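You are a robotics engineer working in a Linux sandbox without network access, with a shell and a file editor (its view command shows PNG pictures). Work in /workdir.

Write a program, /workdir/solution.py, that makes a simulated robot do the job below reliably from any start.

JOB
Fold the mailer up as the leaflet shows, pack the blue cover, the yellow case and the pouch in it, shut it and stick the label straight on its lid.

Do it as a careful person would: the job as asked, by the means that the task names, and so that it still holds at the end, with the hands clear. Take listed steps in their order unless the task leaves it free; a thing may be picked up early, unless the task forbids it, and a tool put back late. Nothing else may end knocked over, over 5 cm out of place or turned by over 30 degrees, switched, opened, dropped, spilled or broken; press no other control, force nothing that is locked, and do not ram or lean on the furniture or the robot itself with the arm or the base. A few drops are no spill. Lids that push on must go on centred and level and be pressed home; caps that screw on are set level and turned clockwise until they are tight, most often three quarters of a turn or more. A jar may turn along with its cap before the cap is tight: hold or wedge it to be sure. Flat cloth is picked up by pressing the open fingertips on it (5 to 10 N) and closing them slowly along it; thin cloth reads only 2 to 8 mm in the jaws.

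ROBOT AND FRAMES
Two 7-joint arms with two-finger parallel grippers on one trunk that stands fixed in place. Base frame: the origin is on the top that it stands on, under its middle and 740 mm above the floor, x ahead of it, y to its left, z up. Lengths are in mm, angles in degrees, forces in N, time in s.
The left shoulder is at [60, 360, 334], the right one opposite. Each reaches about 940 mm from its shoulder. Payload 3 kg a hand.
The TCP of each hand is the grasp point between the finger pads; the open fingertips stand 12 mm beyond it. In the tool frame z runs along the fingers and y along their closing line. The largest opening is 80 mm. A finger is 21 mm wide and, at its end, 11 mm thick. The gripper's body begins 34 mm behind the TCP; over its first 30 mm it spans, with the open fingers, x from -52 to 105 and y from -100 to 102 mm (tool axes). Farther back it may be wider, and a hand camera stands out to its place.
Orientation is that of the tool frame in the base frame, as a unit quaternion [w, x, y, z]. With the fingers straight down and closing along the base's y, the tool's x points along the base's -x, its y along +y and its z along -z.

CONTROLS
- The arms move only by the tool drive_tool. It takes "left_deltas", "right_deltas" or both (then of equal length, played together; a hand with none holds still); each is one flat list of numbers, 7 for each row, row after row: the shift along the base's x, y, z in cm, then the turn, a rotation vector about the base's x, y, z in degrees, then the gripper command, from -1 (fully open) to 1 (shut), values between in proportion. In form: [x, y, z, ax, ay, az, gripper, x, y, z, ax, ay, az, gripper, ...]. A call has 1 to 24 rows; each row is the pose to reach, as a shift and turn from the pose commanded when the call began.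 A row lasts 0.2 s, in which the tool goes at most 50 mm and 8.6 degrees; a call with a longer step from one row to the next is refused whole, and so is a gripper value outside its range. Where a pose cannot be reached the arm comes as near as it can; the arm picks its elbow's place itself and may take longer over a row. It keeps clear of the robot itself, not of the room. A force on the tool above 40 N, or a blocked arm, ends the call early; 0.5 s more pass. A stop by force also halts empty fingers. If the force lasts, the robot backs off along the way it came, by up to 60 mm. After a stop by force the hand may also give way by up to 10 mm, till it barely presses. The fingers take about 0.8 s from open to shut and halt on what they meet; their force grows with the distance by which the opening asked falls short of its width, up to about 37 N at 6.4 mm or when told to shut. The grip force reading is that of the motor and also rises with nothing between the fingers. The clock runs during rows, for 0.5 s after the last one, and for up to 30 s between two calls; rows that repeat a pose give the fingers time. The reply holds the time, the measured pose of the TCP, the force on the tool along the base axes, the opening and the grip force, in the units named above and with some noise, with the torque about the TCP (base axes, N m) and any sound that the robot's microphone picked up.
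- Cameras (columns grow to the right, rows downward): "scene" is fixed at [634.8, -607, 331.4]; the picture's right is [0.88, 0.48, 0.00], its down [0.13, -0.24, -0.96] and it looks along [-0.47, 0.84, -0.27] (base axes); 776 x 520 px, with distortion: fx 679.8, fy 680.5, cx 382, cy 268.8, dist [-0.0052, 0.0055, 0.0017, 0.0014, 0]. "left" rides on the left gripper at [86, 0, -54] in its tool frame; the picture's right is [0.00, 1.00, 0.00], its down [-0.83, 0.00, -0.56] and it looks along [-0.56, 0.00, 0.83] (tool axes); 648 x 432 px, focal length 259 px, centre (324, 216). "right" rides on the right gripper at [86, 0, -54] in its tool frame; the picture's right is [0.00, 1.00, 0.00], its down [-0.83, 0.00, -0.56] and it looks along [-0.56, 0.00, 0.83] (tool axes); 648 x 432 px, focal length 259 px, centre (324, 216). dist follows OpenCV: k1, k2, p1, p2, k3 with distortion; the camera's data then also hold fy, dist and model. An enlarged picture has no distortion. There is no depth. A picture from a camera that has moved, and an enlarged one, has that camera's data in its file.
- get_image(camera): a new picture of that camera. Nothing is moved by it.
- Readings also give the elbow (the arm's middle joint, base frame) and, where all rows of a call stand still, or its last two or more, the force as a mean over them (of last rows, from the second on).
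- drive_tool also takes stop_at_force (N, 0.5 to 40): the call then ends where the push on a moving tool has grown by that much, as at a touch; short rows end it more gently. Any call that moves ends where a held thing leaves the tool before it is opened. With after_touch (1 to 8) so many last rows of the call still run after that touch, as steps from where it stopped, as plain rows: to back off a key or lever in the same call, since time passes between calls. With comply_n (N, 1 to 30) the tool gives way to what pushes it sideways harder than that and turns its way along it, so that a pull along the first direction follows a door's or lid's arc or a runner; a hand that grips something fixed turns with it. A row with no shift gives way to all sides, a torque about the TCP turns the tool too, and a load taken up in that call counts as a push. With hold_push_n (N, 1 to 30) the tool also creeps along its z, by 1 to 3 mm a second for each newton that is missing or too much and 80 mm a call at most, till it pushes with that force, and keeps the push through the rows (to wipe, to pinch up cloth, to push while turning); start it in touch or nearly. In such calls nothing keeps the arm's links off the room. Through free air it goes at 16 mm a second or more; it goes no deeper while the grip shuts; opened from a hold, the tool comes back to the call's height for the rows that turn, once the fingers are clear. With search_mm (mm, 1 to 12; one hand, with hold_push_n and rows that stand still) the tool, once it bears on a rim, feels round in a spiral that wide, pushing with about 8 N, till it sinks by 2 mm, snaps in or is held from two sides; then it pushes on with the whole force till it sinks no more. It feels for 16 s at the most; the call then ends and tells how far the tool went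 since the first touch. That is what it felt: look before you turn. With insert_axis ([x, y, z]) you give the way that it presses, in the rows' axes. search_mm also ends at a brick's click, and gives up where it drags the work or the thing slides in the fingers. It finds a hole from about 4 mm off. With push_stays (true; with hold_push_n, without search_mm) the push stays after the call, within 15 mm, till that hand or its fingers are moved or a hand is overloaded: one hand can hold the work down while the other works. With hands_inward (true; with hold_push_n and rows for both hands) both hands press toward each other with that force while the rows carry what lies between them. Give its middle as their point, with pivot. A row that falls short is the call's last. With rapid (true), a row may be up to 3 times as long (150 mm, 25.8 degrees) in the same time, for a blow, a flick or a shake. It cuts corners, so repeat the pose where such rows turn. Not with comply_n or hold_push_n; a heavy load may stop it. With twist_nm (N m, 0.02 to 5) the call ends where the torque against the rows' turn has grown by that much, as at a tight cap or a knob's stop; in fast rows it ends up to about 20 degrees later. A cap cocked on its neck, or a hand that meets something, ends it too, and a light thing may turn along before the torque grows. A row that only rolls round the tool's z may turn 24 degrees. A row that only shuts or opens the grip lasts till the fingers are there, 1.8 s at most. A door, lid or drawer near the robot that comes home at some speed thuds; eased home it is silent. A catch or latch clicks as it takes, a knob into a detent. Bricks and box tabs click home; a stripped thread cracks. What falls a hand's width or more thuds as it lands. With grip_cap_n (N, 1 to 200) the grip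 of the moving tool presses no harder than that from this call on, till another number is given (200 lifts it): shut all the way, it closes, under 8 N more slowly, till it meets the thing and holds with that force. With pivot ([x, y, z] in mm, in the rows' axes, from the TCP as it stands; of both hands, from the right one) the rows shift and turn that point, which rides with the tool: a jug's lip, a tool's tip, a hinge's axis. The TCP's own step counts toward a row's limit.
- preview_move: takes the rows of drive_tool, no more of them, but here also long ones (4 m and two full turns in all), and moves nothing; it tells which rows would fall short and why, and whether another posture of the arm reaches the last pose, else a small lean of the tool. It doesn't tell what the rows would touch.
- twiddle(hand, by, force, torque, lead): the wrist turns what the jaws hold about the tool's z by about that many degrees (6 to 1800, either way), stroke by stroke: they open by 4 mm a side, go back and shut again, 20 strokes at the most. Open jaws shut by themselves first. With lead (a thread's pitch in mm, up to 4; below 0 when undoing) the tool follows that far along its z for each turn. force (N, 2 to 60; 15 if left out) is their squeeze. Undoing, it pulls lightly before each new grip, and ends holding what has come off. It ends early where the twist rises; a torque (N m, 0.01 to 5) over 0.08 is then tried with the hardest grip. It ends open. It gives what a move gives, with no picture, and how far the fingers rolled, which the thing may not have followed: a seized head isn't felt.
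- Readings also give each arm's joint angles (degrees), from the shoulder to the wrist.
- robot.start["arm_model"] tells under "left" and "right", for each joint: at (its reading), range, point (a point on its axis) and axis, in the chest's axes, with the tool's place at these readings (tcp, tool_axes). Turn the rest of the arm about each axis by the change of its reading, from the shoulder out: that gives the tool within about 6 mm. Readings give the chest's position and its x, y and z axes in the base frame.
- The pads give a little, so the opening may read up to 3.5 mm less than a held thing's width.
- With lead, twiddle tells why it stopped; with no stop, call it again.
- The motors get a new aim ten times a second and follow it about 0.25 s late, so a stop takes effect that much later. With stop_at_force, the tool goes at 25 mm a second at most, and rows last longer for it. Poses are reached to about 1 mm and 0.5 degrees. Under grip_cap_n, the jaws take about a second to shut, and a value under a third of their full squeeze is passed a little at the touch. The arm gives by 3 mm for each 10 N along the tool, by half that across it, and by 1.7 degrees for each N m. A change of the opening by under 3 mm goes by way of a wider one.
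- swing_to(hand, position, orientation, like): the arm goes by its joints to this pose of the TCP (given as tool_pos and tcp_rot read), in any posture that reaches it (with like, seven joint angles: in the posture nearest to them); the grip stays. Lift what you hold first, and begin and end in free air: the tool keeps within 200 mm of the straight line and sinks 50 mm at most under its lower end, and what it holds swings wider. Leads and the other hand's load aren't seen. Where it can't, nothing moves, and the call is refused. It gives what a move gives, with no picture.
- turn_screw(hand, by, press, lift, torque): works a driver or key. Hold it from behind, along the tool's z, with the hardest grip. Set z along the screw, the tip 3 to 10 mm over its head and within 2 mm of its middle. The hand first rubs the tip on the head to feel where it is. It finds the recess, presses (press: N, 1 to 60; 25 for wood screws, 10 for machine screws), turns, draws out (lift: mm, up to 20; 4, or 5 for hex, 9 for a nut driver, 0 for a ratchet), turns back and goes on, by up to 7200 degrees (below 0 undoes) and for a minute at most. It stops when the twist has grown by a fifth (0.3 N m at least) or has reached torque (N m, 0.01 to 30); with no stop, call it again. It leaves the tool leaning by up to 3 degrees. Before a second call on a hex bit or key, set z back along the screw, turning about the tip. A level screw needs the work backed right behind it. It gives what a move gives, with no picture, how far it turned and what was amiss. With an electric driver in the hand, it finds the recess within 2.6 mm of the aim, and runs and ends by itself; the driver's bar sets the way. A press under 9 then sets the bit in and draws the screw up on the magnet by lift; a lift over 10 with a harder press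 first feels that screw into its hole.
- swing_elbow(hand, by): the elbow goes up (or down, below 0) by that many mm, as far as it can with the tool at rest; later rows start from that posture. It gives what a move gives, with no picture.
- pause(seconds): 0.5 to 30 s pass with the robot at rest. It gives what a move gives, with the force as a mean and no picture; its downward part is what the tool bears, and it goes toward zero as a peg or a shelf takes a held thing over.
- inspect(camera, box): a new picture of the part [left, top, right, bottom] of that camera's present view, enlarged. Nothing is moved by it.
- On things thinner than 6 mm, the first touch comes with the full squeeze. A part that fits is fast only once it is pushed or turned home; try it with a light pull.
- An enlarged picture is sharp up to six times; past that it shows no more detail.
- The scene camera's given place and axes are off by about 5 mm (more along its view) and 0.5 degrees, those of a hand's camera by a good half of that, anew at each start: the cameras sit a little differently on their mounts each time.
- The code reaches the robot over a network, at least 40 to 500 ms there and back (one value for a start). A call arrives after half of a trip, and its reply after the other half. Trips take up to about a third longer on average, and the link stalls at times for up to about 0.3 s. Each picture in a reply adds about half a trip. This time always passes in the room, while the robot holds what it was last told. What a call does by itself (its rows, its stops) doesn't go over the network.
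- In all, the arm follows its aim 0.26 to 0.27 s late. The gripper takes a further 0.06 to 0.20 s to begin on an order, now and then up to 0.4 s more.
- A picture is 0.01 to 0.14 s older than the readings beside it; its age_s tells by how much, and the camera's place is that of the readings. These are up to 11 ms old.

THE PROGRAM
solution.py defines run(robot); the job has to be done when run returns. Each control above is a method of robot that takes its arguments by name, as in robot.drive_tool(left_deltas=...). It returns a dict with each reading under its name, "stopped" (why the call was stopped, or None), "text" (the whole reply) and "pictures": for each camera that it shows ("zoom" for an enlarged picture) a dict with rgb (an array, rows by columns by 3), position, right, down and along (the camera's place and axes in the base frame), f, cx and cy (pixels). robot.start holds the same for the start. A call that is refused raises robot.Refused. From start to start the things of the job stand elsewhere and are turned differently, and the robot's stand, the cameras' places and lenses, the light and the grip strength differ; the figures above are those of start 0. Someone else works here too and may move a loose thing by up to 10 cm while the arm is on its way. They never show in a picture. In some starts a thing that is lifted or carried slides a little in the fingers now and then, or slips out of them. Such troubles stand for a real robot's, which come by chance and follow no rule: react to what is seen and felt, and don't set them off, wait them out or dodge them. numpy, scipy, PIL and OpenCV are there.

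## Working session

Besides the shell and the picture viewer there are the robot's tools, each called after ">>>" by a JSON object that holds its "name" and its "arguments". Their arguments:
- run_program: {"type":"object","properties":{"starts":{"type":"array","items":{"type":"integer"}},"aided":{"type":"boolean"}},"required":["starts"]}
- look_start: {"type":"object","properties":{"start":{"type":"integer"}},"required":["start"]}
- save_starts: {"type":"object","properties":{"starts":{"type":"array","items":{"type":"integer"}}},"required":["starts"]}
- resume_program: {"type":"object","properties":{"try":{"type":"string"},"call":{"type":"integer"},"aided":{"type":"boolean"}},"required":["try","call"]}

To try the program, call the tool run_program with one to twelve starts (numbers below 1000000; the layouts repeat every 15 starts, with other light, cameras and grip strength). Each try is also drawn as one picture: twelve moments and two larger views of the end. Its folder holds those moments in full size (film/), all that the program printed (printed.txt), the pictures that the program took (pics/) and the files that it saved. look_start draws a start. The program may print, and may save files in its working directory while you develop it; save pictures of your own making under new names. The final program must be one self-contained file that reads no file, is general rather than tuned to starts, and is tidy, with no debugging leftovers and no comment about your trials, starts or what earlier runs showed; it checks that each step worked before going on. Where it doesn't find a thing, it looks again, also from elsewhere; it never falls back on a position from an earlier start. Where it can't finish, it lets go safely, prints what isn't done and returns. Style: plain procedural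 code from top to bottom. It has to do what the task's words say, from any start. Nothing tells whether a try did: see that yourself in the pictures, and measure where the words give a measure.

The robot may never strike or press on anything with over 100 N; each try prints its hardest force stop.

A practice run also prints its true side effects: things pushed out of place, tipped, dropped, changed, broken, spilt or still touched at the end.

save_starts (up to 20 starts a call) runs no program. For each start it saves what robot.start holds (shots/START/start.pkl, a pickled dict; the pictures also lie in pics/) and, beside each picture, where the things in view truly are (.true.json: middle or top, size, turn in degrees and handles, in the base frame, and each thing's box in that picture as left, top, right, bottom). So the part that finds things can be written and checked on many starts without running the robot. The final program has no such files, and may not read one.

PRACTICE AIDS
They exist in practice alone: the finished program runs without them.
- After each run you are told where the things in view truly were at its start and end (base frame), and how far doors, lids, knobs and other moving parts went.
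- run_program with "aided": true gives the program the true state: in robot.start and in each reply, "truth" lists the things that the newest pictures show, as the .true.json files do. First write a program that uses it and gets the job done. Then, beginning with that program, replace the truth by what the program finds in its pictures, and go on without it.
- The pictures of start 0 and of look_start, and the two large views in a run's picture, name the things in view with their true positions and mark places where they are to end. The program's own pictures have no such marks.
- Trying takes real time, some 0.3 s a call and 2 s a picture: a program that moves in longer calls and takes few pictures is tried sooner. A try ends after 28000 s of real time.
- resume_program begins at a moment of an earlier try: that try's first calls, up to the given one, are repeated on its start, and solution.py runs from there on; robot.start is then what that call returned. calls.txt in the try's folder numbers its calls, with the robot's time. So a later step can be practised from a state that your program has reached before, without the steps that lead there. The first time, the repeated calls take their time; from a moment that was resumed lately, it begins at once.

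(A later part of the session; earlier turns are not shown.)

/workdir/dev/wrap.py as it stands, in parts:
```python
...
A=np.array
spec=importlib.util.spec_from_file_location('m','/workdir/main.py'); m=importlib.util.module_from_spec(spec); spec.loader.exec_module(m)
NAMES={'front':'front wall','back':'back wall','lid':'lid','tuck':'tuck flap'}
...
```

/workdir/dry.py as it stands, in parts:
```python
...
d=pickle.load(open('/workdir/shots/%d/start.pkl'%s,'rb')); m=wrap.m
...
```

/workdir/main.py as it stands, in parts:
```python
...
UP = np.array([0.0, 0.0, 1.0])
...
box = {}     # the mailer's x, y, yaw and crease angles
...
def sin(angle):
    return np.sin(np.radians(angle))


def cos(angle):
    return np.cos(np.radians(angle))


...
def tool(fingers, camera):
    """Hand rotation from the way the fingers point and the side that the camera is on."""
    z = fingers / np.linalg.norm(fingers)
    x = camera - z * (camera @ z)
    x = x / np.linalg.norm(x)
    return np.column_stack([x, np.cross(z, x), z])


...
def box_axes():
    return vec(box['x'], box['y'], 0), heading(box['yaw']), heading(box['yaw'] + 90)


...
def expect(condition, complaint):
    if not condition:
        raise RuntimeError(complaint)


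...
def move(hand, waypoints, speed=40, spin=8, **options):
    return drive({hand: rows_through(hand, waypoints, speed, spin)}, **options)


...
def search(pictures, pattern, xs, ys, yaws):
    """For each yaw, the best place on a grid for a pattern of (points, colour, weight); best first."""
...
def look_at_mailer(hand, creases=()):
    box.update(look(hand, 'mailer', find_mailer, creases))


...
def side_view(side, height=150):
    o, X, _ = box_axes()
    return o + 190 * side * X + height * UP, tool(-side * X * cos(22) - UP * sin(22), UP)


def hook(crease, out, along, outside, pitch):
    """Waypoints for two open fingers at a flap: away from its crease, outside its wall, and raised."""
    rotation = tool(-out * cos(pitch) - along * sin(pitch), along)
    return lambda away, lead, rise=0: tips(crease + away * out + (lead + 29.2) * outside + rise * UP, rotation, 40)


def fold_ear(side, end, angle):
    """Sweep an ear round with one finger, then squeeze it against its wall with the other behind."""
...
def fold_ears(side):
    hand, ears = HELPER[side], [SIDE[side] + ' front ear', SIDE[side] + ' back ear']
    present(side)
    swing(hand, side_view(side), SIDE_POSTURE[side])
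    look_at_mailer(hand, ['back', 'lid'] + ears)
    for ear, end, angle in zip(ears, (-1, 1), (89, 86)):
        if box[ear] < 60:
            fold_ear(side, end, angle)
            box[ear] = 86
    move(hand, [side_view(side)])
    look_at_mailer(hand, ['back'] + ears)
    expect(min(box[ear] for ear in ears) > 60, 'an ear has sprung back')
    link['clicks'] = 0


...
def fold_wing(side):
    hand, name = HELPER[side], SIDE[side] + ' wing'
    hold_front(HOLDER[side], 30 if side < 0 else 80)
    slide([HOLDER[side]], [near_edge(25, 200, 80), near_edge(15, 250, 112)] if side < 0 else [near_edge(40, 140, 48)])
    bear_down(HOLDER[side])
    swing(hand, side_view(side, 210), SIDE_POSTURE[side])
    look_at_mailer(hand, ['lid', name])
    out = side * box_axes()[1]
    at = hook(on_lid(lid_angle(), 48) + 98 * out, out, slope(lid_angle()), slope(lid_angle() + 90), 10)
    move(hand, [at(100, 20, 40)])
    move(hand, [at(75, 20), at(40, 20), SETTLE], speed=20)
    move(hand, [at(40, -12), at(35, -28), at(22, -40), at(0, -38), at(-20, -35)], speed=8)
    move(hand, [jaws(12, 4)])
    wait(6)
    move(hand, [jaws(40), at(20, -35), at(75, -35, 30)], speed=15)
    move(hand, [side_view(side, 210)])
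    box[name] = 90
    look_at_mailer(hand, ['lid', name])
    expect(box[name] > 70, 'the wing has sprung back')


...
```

View /tmp/a.png

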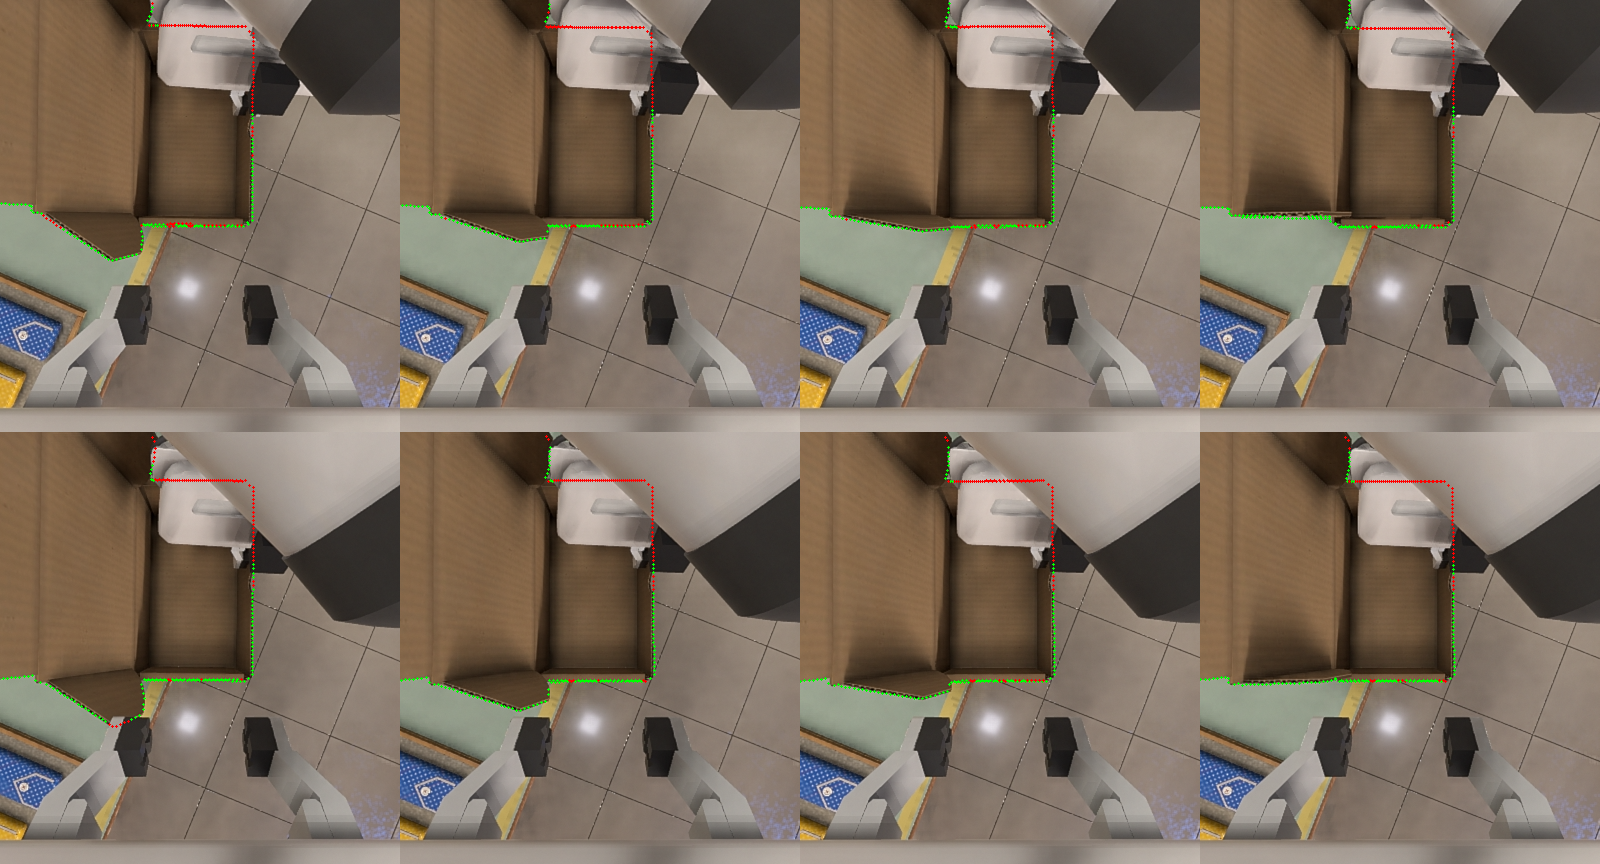

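```bash
cd /workdir; python3 - <<'E'
import glob,re,numpy as np
D=[]
for f in sorted(glob.glob('runs/06[78]_*/log.txt')):
    L=open(f).read().split('\n'); P=[]
    for i,l in enumerate(L):
        if 'look' in l and 'fold_ears' in l:
            k=re.search(r'x(-?[\d.]+)\(.*? y(-?[\d.]+)\(.*? yaw(-?[\d.]+)',L[i+1])
            if k: P.append([float(v) for v in k.groups()])
    P=np.array(P)
    if len(P)>=2: D+=[round(float(np.hypot(*(b-a)[:2])),1) for a,b in zip(P[0::2],P[1::2])]
print(sorted(D))
E
python3 - <<'E'
s=open('/workdir/main.py').read()
def rep(a,b):
    global s
    assert s.count(a)==1,a
    s=s.replace(a,b)
rep('''def hook(crease, out''','''def wing_view(side):
    """Hand pose with the camera looking straight down, edge-on at a wing that stands square."""
    o, X, Y = box_axes()
    return o + 140 * side * X - 10 * Y + 245 * UP, tool(-side * X * cos(55) - UP * sin(55), UP)


def hook(crease, out''')
rep('''    move(hand, [side_view(side, 210)])
    box[name] = 90
    look_at_mailer(hand, ['lid', name])
    expect(box[name] > 70, 'the wing has sprung back')
''','''    move(hand, [side_view(side, 210), wing_view(side)])
    box[name] = 90
    look_at_mailer(hand, ['lid', name])
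    move(hand, [side_view(side, 210)])
    expect(box[name] > 80, 'the wing has sprung back')
''')
rep('''    for ear, end, angle in zip(ears, (-1, 1), (89, 86)):
        if box[ear] < 60:
            fold_ear(side, end, angle)
            box[ear] = 86
    move(hand, [side_view(side)])
    look_at_mailer(hand, ['back'] + ears)
''','''    before = box_axes()[0]
    for ear, end, angle in zip(ears, (-1, 1), (89, 86)):
        fold_ear(side, end, angle)
        box[ear] = 86
    move(hand, [side_view(side)])
    look_at_mailer(hand, ['back'] + ears)
    expect(np.linalg.norm(box_axes()[0] - before) < 9, 'the mailer slid in the fingers')
''')
open('/workdir/main.py','w').write(s)
E
head -60 dry.py
```

```text
[0.1, 0.3, 0.4, 0.4, 0.4, 0.5, 0.5, 0.6, 0.7, 0.7, 0.8, 0.9, 0.9, 0.9, 0.9, 0.9, 0.9, 0.9, 0.9, 1.0, 1.0, 1.0, 1.1, 1.2, 1.3, 1.3, 1.4, 1.4, 1.5, 2.2, 2.7, 2.9, 3.8, 3.9, 4.0, 4.1, 4.5, 4.7, 4.8, 4.9, 4.9, 5.0, 5.3, 6.2, 6.4]
# dry.py start : kinematic dry run of main.py
import sys,os,json,glob,pickle; sys.path.insert(0,'/workdir/dev'); import kin, wrap, numpy as np
s=int(sys.argv[1]); os.makedirs('/tmp/dry_start%d'%s,exist_ok=True); os.chdir('/tmp/dry_start%d'%s); open('log.txt','w').close()
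T={}
for f in glob.glob('/workdir/shots/%d/pics/*.true.json'%s):
    for t in json.load(open(f))['things']: T[t['name']]=t
T.setdefault('order tray',{**T['yellow case'],'name':'order tray'}); T.setdefault('label feeder',{**T['label'],'name':'label feeder'})
d=pickle.load(open('/workdir/shots/%d/start.pkl'%s,'rb')); m=wrap.m
class F(kin.Fake):
    def reply(s,**x):
        r=super().reply(**x)
        for k,v in x.items():
            if k.startswith('IK') and (int(v.split('err')[1].split()[0])>2 or int(v.split('margin')[1].split()[0])<6): print(wrap.caller(),k,v)
        for h in s.q: r[h+'_wrist_force']=[0,0,6]; r[h+'_width']=max(r[h+'_width'],2.5)
        return r
    def drive_tool(s,**k):
        r=super().drive_tool(**k)
        if 'stop_at_force' in k: r['stopped']='as was asked'
        return r
def t_mailer(h,c=()):
    b=m.box
    if 'turn_blank'==wrap.S['step']:
        while m.overhang_missing(b['x'],b['yaw'])>-4: b['x']+=2; b['yaw']+=np.clip(96-b['yaw'],0,.45)
wrap.STAND.update(find_mailer=t_mailer,find_item_in_hand=lambda *a:-8)
wrap.go(F(d['left_joint angles'],d['right_joint angles'],list(T.values())))
os.system("grep -A12 'FAILED' log.txt; grep -c '^# done' log.txt")
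```

```bash
cd /workdir && ls && diff main.py dev/main_v6.py | head -150 && wc -l main.py && python3 -m py_compile main.py && echo ok
```

```text
__pycache__
b.sh
dev
dry.py
l.sh
m.sh
main.py
mont.py
pics
runs
shots
show.sh
solution.py
start0
841,846d840
< def wing_view(side):
<     """Hand pose with the camera looking straight down, edge-on at a wing that stands square."""
<     o, X, Y = box_axes()
<     return o + 140 * side * X - 10 * Y + 245 * UP, tool(-side * X * cos(55) - UP * sin(55), UP)
< 
< 
873d866
<     before = box_axes()[0]
875,876c868,870
<         fold_ear(side, end, angle)
<         box[ear] = 86
---
>         if box[ear] < 60:
>             fold_ear(side, end, angle)
>             box[ear] = 86
879d872
<     expect(np.linalg.norm(box_axes()[0] - before) < 9, 'the mailer slid in the fingers')
967c960
<     move(hand, [side_view(side, 210), wing_view(side)])
---
>     move(hand, [side_view(side, 210)])
970,971c963
<     move(hand, [side_view(side, 210)])
<     expect(box[name] > 80, 'the wing has sprung back')
---
>     expect(box[name] > 70, 'the wing has sprung back')
1328 main.py
ok
```

```bash
cd /workdir && sed -n 1,420p main.py
```

```text
"""Fold a roll-end tuck-top mailer, pack three things in it, shut it and label it.

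Lengths are in mm and angles in degrees. The mailer's own axes are X, along its length to its
right side, and Y, from its front wall to its back wall. A side is -1 (left) or 1 (right).
A waypoint is (place, rotation, opening, rows); whatever is left out or None stays as it is.
A step that goes wrong raises RuntimeError and is tried again after a new look.
"""
from itertools import product

import cv2
import numpy as np
from numpy.lib.stride_tricks import sliding_window_view
from scipy.ndimage import map_coordinates
from scipy.spatial.transform import Rotation

UP = np.array([0.0, 0.0, 1.0])
SETTLE = (None, None, None, 2)
SIDE = {-1: 'left', 1: 'right'}
HELPER = {-1: 'right', 1: 'left'}
HOLDER = {-1: 'left', 1: 'right'}
SIDE_POSTURE = {-1: [27, 31, 9, 136, 100, 60, 10], 1: [9, 38, -25, 128, 67, 88, 10]}
ROLL_POSTURE = {-1: [-53, 62, 85, 125, -29, 51, -161], 1: [14, 13, -31, 117, 30, 86, -64]}
ITEMS = {'blue cover': (182, 50), 'yellow case': (150, 50), 'pouch': (84, 42)}
ITEM_HEIGHT = 16
MAIN_CREASES = ('front', 'back', 'lid', 'tuck')
LID_HEIGHT = 64
LABEL_HEIGHT = 75
LABEL_PLACE = (22, 1)

link = {}    # the robot, its last reply, the hand that moved last and the one that holds the mailer
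aim = {}     # hand: the place, rotation and opening last asked for
drift = {}   # hand: how far it stands from that place
mount = {}   # (hand, 0 to 5): error of its camera's given place and turn
cast = {}    # hand: its camera's colour cast
room = {}    # the table's edge, the tray, the feeder and the label
box = {}     # the mailer's x, y, yaw and crease angles


# ---------------------------------------------------------------- geometry

def sin(angle):
    return np.sin(np.radians(angle))


def cos(angle):
    return np.cos(np.radians(angle))


def vec(*values):
    return np.array(values, float)


def heading(angle):
    return vec(cos(angle), sin(angle), 0)


def wrapped(angle, period=360):
    return (angle + period / 2) % period - period / 2


def turn(axis, angle):
    return Rotation.from_rotvec(axis * np.radians(angle)).as_matrix()


def tool(fingers, camera):
    """Hand rotation from the way the fingers point and the side that the camera is on."""
    z = fingers / np.linalg.norm(fingers)
    x = camera - z * (camera @ z)
    x = x / np.linalg.norm(x)
    return np.column_stack([x, np.cross(z, x), z])


def upright(camera_heading):
    return tool(-UP, heading(camera_heading))


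def tips(place, rotation, opening=None, rows=None):
    """Waypoint that puts the middle between the fingertips at this place."""
    return place - 12 * rotation[:, 2], rotation, opening, rows


def jaws(opening, rows=3):
    return None, None, opening, rows


def box_axes():
    return vec(box['x'], box['y'], 0), heading(box['yaw']), heading(box['yaw'] + 90)


def slope(angle):
    """Direction that rises by this angle from the mailer's forward direction."""
    return -box_axes()[2] * cos(angle) + UP * sin(angle)


def lid_angle():
    return 180 - box['back'] - box['lid']


def on_lid(angle, reach):
    """Point on the lid's middle line, this far from its hinge, with the lid at this angle."""
    o, _, Y = box_axes()
    return o + 65.6 * Y + 64.7 * UP + reach * slope(angle)


def mirrored(half):
    return half + [(-x, y) for x, y in half[::-1]]


def blank_panels():
    """name: (parent, outward direction, distance of the crease, outline in the flat blank)."""
    panels = {
        'base': (None, (0, 1), 0, mirrored([(108, -59), (108, 59)])),
        'front': ('base', (0, -1), 59, mirrored([(105, -122), (105, -59)])),
        'back': ('base', (0, 1), 59, mirrored([(105, 59), (105, 122.5)])),
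        'lid': ('back', (0, 1), 122.5, mirrored([(98, 122.5), (98, 237)])),
        'tuck': ('lid', (0, 1), 237, mirrored([(93, 237), (93, 272), (90, 283), (82, 291), (71, 294)])),
    }
    ear = [(105, 62), (159.5, 62), (159.5, 103), (136, 118), (105, 120)]
    wing = [(98, 123), (113, 129), (124, 136.5), (136.5, 150), (151, 173), (151, 211), (98, 230)]
    for side, name in SIDE.items():
        for part, parent, crease, outline in [
                ('front ear', 'front', 105, [(x, -y) for x, y in ear]),
                ('back ear', 'back', 105, ear),
                ('wing', 'lid', 98, wing),
                ('wall', 'base', 108, [(108, -60), (171.5, -60), (171.5, 60), (108, 60)]),
                ('rim', name + ' wall', 171.5, [(171.5, -57), (178, -56), (178, 56), (171.5, 57)]),
                ('lining', name + ' rim', 178, [(178, -56), (239, -54), (239, 54), (178, 56)])]:
            panels[name + ' ' + part] = (parent, (side, 0), crease, [(side * x, y) for x, y in outline])
    return panels


PANELS = blank_panels()


def mailer_slabs(state):
    """The corners of both faces of every panel, for this pose and these crease angles."""
    frames = {None: (turn(UP, state['yaw']), vec(state['x'], state['y'], 1.5))}
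    slabs = []
    for name, (parent, outward, crease, outline) in PANELS.items():
        rotation, origin = frames[parent]
        outward = vec(*outward, 0)
        fold = turn(np.cross(outward, UP), state.get(name, 0))
        origin = origin + rotation @ (crease * (outward - fold @ outward))
        rotation = rotation @ fold
        frames[name] = rotation, origin
        middle = origin + np.array(outline, float) @ rotation[:, :2].T
        slabs.append(np.vstack([middle + 1.5 * rotation[:, 2], middle - 1.5 * rotation[:, 2]]))
    return slabs


def gap_to(points, x, y, yaw, length, width):
    """Least distance of the points from a rectangle on the table; below 0 inside it."""
    local = np.abs((points - vec(x, y, 0)) @ turn(UP, yaw))[:, :2] - vec(length, width) / 2
    return (np.linalg.norm(np.maximum(local, 0), axis=1) + np.minimum(local.max(axis=1), 0)).min()


def clear_y(x, y, yaw):
    """The y nearest to the wanted one at which the mailer keeps clear of tray, feeder and trunk."""
    slabs = mailer_slabs({**box, 'x': x, 'y': y, 'yaw': yaw})
    points = np.vstack([np.linspace(slab, np.roll(slab, 1, axis=0), 8).reshape(-1, 3) for slab in slabs])
    low = points[points[:, 2] < 25]

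    def cost(shift):
        offset = vec(0, shift, 0)
        gap = min(gap_to(low + offset, *room['tray'], 220, 240),
                  gap_to(points + offset, *room['feeder'], 120, 118),
                  gap_to(points + offset, 0, 0, 0, 0, 0) - 50)
        return abs(shift) + 10 * max(0, 22 - gap)
    return y + min(range(-90, 91, 3), key=cost)


def near_edge(inside, y, yaw):
    """Mailer pose with its middle this far inside the table's edge."""
    return room['edge'] - inside, y, yaw


# ---------------------------------------------------------------- moving

def expect(condition, complaint):
    if not condition:
        raise RuntimeError(complaint)


def reading(hand, name):
    return link['reply'][hand + '_' + name]


def measured(hand):
    w, x, y, z = reading(hand, 'tcp_rot')
    return vec(*reading(hand, 'tool_pos')), Rotation.from_quat([x, y, z, w]).as_matrix()


def pinching(hand):
    return 1.2 < reading(hand, 'width') < 8


def carrying(hand):
    return aim[hand][2] == 0 and reading(hand, 'width') > 8


def rows_through(hand, waypoints, speed, spin):
    """Cut waypoints into rows of at most this many mm and degrees."""
    place, rotation, opening = aim[hand]
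    rows = []
    for waypoint in waypoints:
        to, facing, width, count = (*waypoint, None, None, None)[:4]
        shift = np.zeros(3) if to is None else to - place
        twist = np.zeros(3) if facing is None else Rotation.from_matrix(facing @ rotation.T).as_rotvec()
        opening = opening if width is None else width
        needed = max(np.linalg.norm(shift) / speed, np.degrees(np.linalg.norm(twist)) / spin)
        count = max(count or 1, int(np.ceil(needed - 1e-6)))
        for part in np.arange(1, count + 1) / count:
            rows.append((place + part * shift, Rotation.from_rotvec(part * twist).as_matrix() @ rotation, opening))
        place, rotation, _ = rows[-1]
    return rows


def as_deltas(hand, rows):
    origin = aim[hand][0] + drift.get(hand, 0)
    return [float(value) for place, rotation, opening in rows
            for value in [*(place - origin) / 10,
                          *Rotation.from_matrix(rotation @ aim[hand][1].T).as_rotvec(degrees=True),
                          np.clip(1 - opening / 40, -1, 1)]]


def drive(paths, holder=None, may_bump=False, **options):
    """Play the rows of one hand or both; tells whether a touch or bump that was allowed for ended them."""
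    may_bump = may_bump or 'stop_at_force' in options
    done = 0
    while done < len(next(iter(paths.values()))):
        link['mover'] = list(paths)[-1]
        deltas = {hand + '_deltas': as_deltas(hand, rows[done:done + 24]) for hand, rows in paths.items()}
        reply = link['reply'] = link['robot'].drive_tool(**deltas, **options)
        link['clicks'] += str(reply.get('heard', '')).count('click')
        stopped = reply['stopped'] or ''
        short, missed = 'out of reach' in reply['text'], 0
        for hand, rows in paths.items():
            aim[hand] = rows[done:done + 24][-1]
            error = measured(hand)[0] - aim[hand][0]
            missed = max(missed, np.linalg.norm(error))
            drift.pop(hand, None)
            if stopped or short or 'hold_push_n' in options:
                aim[hand] = (*measured(hand), aim[hand][2])
            elif np.linalg.norm(reading(hand, 'wrist_force')) < 2.5:
                drift[hand] = np.clip(error * (0.5 if np.linalg.norm(error) < 4 else 0.9), -5, 5)
        expect(not holder or reading(holder, 'width') > 1.2, f'the {holder} hand lost its grip')
        expect(stopped or not short or missed < 12, 'the hand cannot reach its place')
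        if 'left the tool' in stopped:
            done += int(stopped.split('row ')[1].split()[0]) - 1
        elif may_bump and ('as was asked' in stopped or f'({link["mover"]} hand)' in stopped):
            return True
        elif stopped:
            raise RuntimeError(stopped)
        else:
            done += 24
    return False


def move(hand, waypoints, speed=40, spin=8, **options):
    return drive({hand: rows_through(hand, waypoints, speed, spin)}, **options)


def shift(hand, offset, speed=40, **options):
    return move(hand, [(aim[hand][0] + offset,)], speed, **options)


def swing(hand, waypoint, posture):
    """Go through free air to a pose, in the arm posture nearest to the given one."""
    place, rotation = waypoint[:2]
    x, y, z, w = Rotation.from_matrix(rotation).as_quat().tolist()
    link['mover'] = hand
    try:
        link['reply'] = link['robot'].swing_to(
            hand=hand, position=place.tolist(), orientation=[w, x, y, z], like=[float(q) for q in posture])
    except link['robot'].Refused:
        move(hand, [(place, rotation)])
        return
    drift.pop(hand, None)
    arrived = np.linalg.norm(measured(hand)[0] - place) < 4
    aim[hand] = (*((place, rotation) if arrived else measured(hand)), aim[hand][2])
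    expect(not link['reply']['stopped'], link['reply']['stopped'])


def reachable(hand, waypoints):
    rows = [(place, rotation, aim[hand][2]) for place, rotation in waypoints]
    return 'fall short' not in link['robot'].preview_move(**{hand + '_deltas': as_deltas(hand, rows)})['text']


def wait(seconds):
    link['reply'] = link['robot'].pause(seconds=seconds)


def touch(hand, direction, distance=15, force=3, speed=2):
    expect(shift(hand, distance * direction, speed, stop_at_force=force), 'nothing was felt where the card should be')


def withdraw(hand, opening=30, distance=60, rise=0):
    """Open the fingers and draw them back along their length."""
    place, rotation, _ = aim[hand]
    back = place - distance * rotation[:, 2]
    if link['holder'] == hand:
        link['holder'] = None
    move(hand, [jaws(opening), (back,), (back + rise * UP,)])


def park(hand):
    """Take a hand up and over the work to its own side."""
    x, y, z = aim[hand][0]
    move(hand, [(vec(x, y, max(z, 290)),), (vec(480, 450 if hand == 'left' else -250, 310),)])
    if hand == 'left':
        swing(hand, (vec(450, 560, 260), upright(120)), [20, 0, 5, 140, 0, 50, 0])
    else:
        swing(hand, (vec(450, -480, 300), upright(200)), [-10, -15, 0, 140, 0, 55, -30])


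# ---------------------------------------------------------------- seeing

def without_gaps(image, size):
    return cv2.morphologyEx(image, cv2.MORPH_CLOSE, np.ones((size, size)))


def photo(hand):
    """A picture of a hand's camera, with a map from 0 to 1 for each colour that matters."""
    picture = link['robot'].get_image(camera=hand)['pictures'][hand]
    light = np.log(cv2.GaussianBlur(picture['rgb'].astype(np.float32), (0, 0), 0.7) + 6)
    red, yellow = light[..., 0] - light[..., 1], light[..., 1] - light[..., 2]
    if hand not in cast:
        green = (red < 0.06) & (abs(yellow - red - 0.23) < 0.12)
        cast[hand] = np.median(red[green]) + 0.04, np.median(yellow[green]) - 0.16
    red, yellow = red - cast[hand][0], yellow - cast[hand][1]
    maps = {
        'card': np.minimum((0.8 * red + 0.6 * yellow - 0.09) / 0.26, 1.2 - 4 * abs(yellow - 1.75 * red + 0.055)),
        'table': (yellow - 1.3 * red - 0.04) / 0.14,
        'bright': (light.mean(axis=2) - 3.6) / 2,
        'blue cover': (-red - yellow - 0.05) / 0.45,
        'yellow case': (yellow - red - 0.25) / 0.4,
        'pouch': np.minimum((red - yellow - 0.03) / 0.3, (red - 0.1) / 0.15),
    }
    maps = {name: np.clip(values, 0, 1).astype(np.float32) for name, values in maps.items()}
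    for name, size in [('bright', 5)] + [(name, 7) for name in ITEMS]:
        maps[name] = without_gaps(maps[name], size)
    return {'hand': hand, 'position': vec(*picture['position']), 'f': picture['f'],
            'axes': np.column_stack([picture['right'], picture['down'], picture['along']]),
            'centre': vec(picture['cx'], picture['cy']) - 0.5, **maps}


def project(picture, points, state=None):
    """Pixels of these points, with the camera's mount corrected."""
    errors = {**mount, **(state or {})}
    error = vec(*[errors[picture['hand'], part] for part in range(6)])
    local = ((points - picture['position']) @ picture['axes'] - error[:3]) @ turn(error[3:], 1)
    return picture['centre'] + picture['f'] * local[..., :2] / np.maximum(local[..., 2:], 5)


def sample(image, pixels, outside=0):
    column, row = np.moveaxis(pixels, -1, 0)
    return map_coordinates(image, [row, column], order=1, cval=outside)


def block(state, length, width, height, corner=0):
    """The corners of a block with its middle at x, y, z."""
    outline = mirrored([(length / 2 - corner, -width / 2), (length / 2, corner - width / 2),
                        (length / 2, width / 2 - corner), (length / 2 - corner, width / 2)])
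    corners = np.array([(x, y, z) for x, y in outline for z in (-height / 2, height / 2)])
    rotation = turn(UP, state['yaw']) @ turn(vec(state.get('roll', 0), state.get('tilt', 0), 0), 1)
    return vec(state['x'], state['y'], state['z']) + corners @ rotation.T


def frame_points(length, width, z, step=12):
    """Points round a rectangle."""
    corners = np.array([(-1, -1), (1, -1), (1, 1), (-1, 1), (-1, -1)]) * vec(length, width) / 2
    return np.array([(*point, z) for a, b in zip(corners, corners[1:])
                     for point in np.linspace(a, b, int(np.linalg.norm(b - a) / step) + 1, endpoint=False)])


def search(pictures, pattern, xs, ys, yaws):
    """For each yaw, the best place on a grid for a pattern of (points, colour, weight); best first."""
    places = np.stack(np.meshgrid(xs, ys, [0.0]), axis=-1).reshape(-1, 1, 3)
    found = []
    for yaw in yaws:
        score = np.zeros(len(places))
        for picture in pictures:
            for points, colour, weight in pattern:
                pixels = project(picture, places + points @ turn(UP, yaw).T)
                score += weight * sample(picture[colour], pixels, 0.2).mean(axis=1) / len(pictures)
        x, y, _ = places[score.argmax(), 0]
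        found.append({'score': score.max(), 'x': x, 'y': y, 'yaw': float(yaw)})
    return sorted(found, key=lambda pose: -pose['score'])


def edge_marks(picture, colour, slabs, state, reach, contrast):
    """Spots on the outline of convex slabs, and where across it the colour ends in the picture."""
    image = picture[colour]
    corners = project(picture, np.vstack(slabs), state)
    cover = np.zeros(image.shape, np.uint8)
    spots, first = [], 0
    for slab in slabs:
        hull = first + cv2.convexHull(corners[first:first + len(slab)].astype(np.float32), returnPoints=False).ravel()
        first += len(slab)
        cv2.fillConvexPoly(cover, np.round(corners[hull]).astype(np.int32), 1)
        if ((slab - picture['position']) @ picture['axes'][:, 2]).min() > 5:
            for a, b in zip(hull, np.roll(hull, -1)):
                count = min(int(np.linalg.norm(corners[b] - corners[a]) / 4), 150)
                spots += [(a, b, (index + 0.5) / count) for index in range(count)]
    spots = np.array(spots).reshape(-1, 3)
    a, b, part = spots[:, 0].astype(int), spots[:, 1].astype(int), spots[:, 2:]
    along = corners[b] - corners[a]
    points = corners[a] + part * along
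    normals = along[:, ::-1] * vec(1, -1) / np.linalg.norm(along, axis=1, keepdims=True)
    free = sample(cover, points + 2.5 * normals, 1) + sample(cover, points + 5 * normals, 1) == 0
    a, b, part, points, normals = a[free], b[free], part[free], points[free], normals[free]

    offsets = np.arange(-reach, reach + 0.1, 0.5)
    across = np.arange(-reach - 2.5, reach + 2.6, 0.5)
    profiles = sample(image, points[:, None] + across[:, None] * normals[:, None], np.nan)
    steps = np.nan_to_num(sliding_window_view(profiles, 11, axis=1) @ vec(1, 2, 2, 2, 2, 0, -2, -2, -2, -2, -1) / 9)
    best = np.argmax(steps * (1 - 0.3 * (offsets / reach) ** 2), axis=1)
    rows = np.arange(len(best))
    peak = np.maximum(steps - 0.7 * steps[rows, best, None], 0) * (abs(offsets - offsets[best, None]) <= 2) + 1e-9
    gaps = peak @ offsets / peak.sum(axis=1)
```

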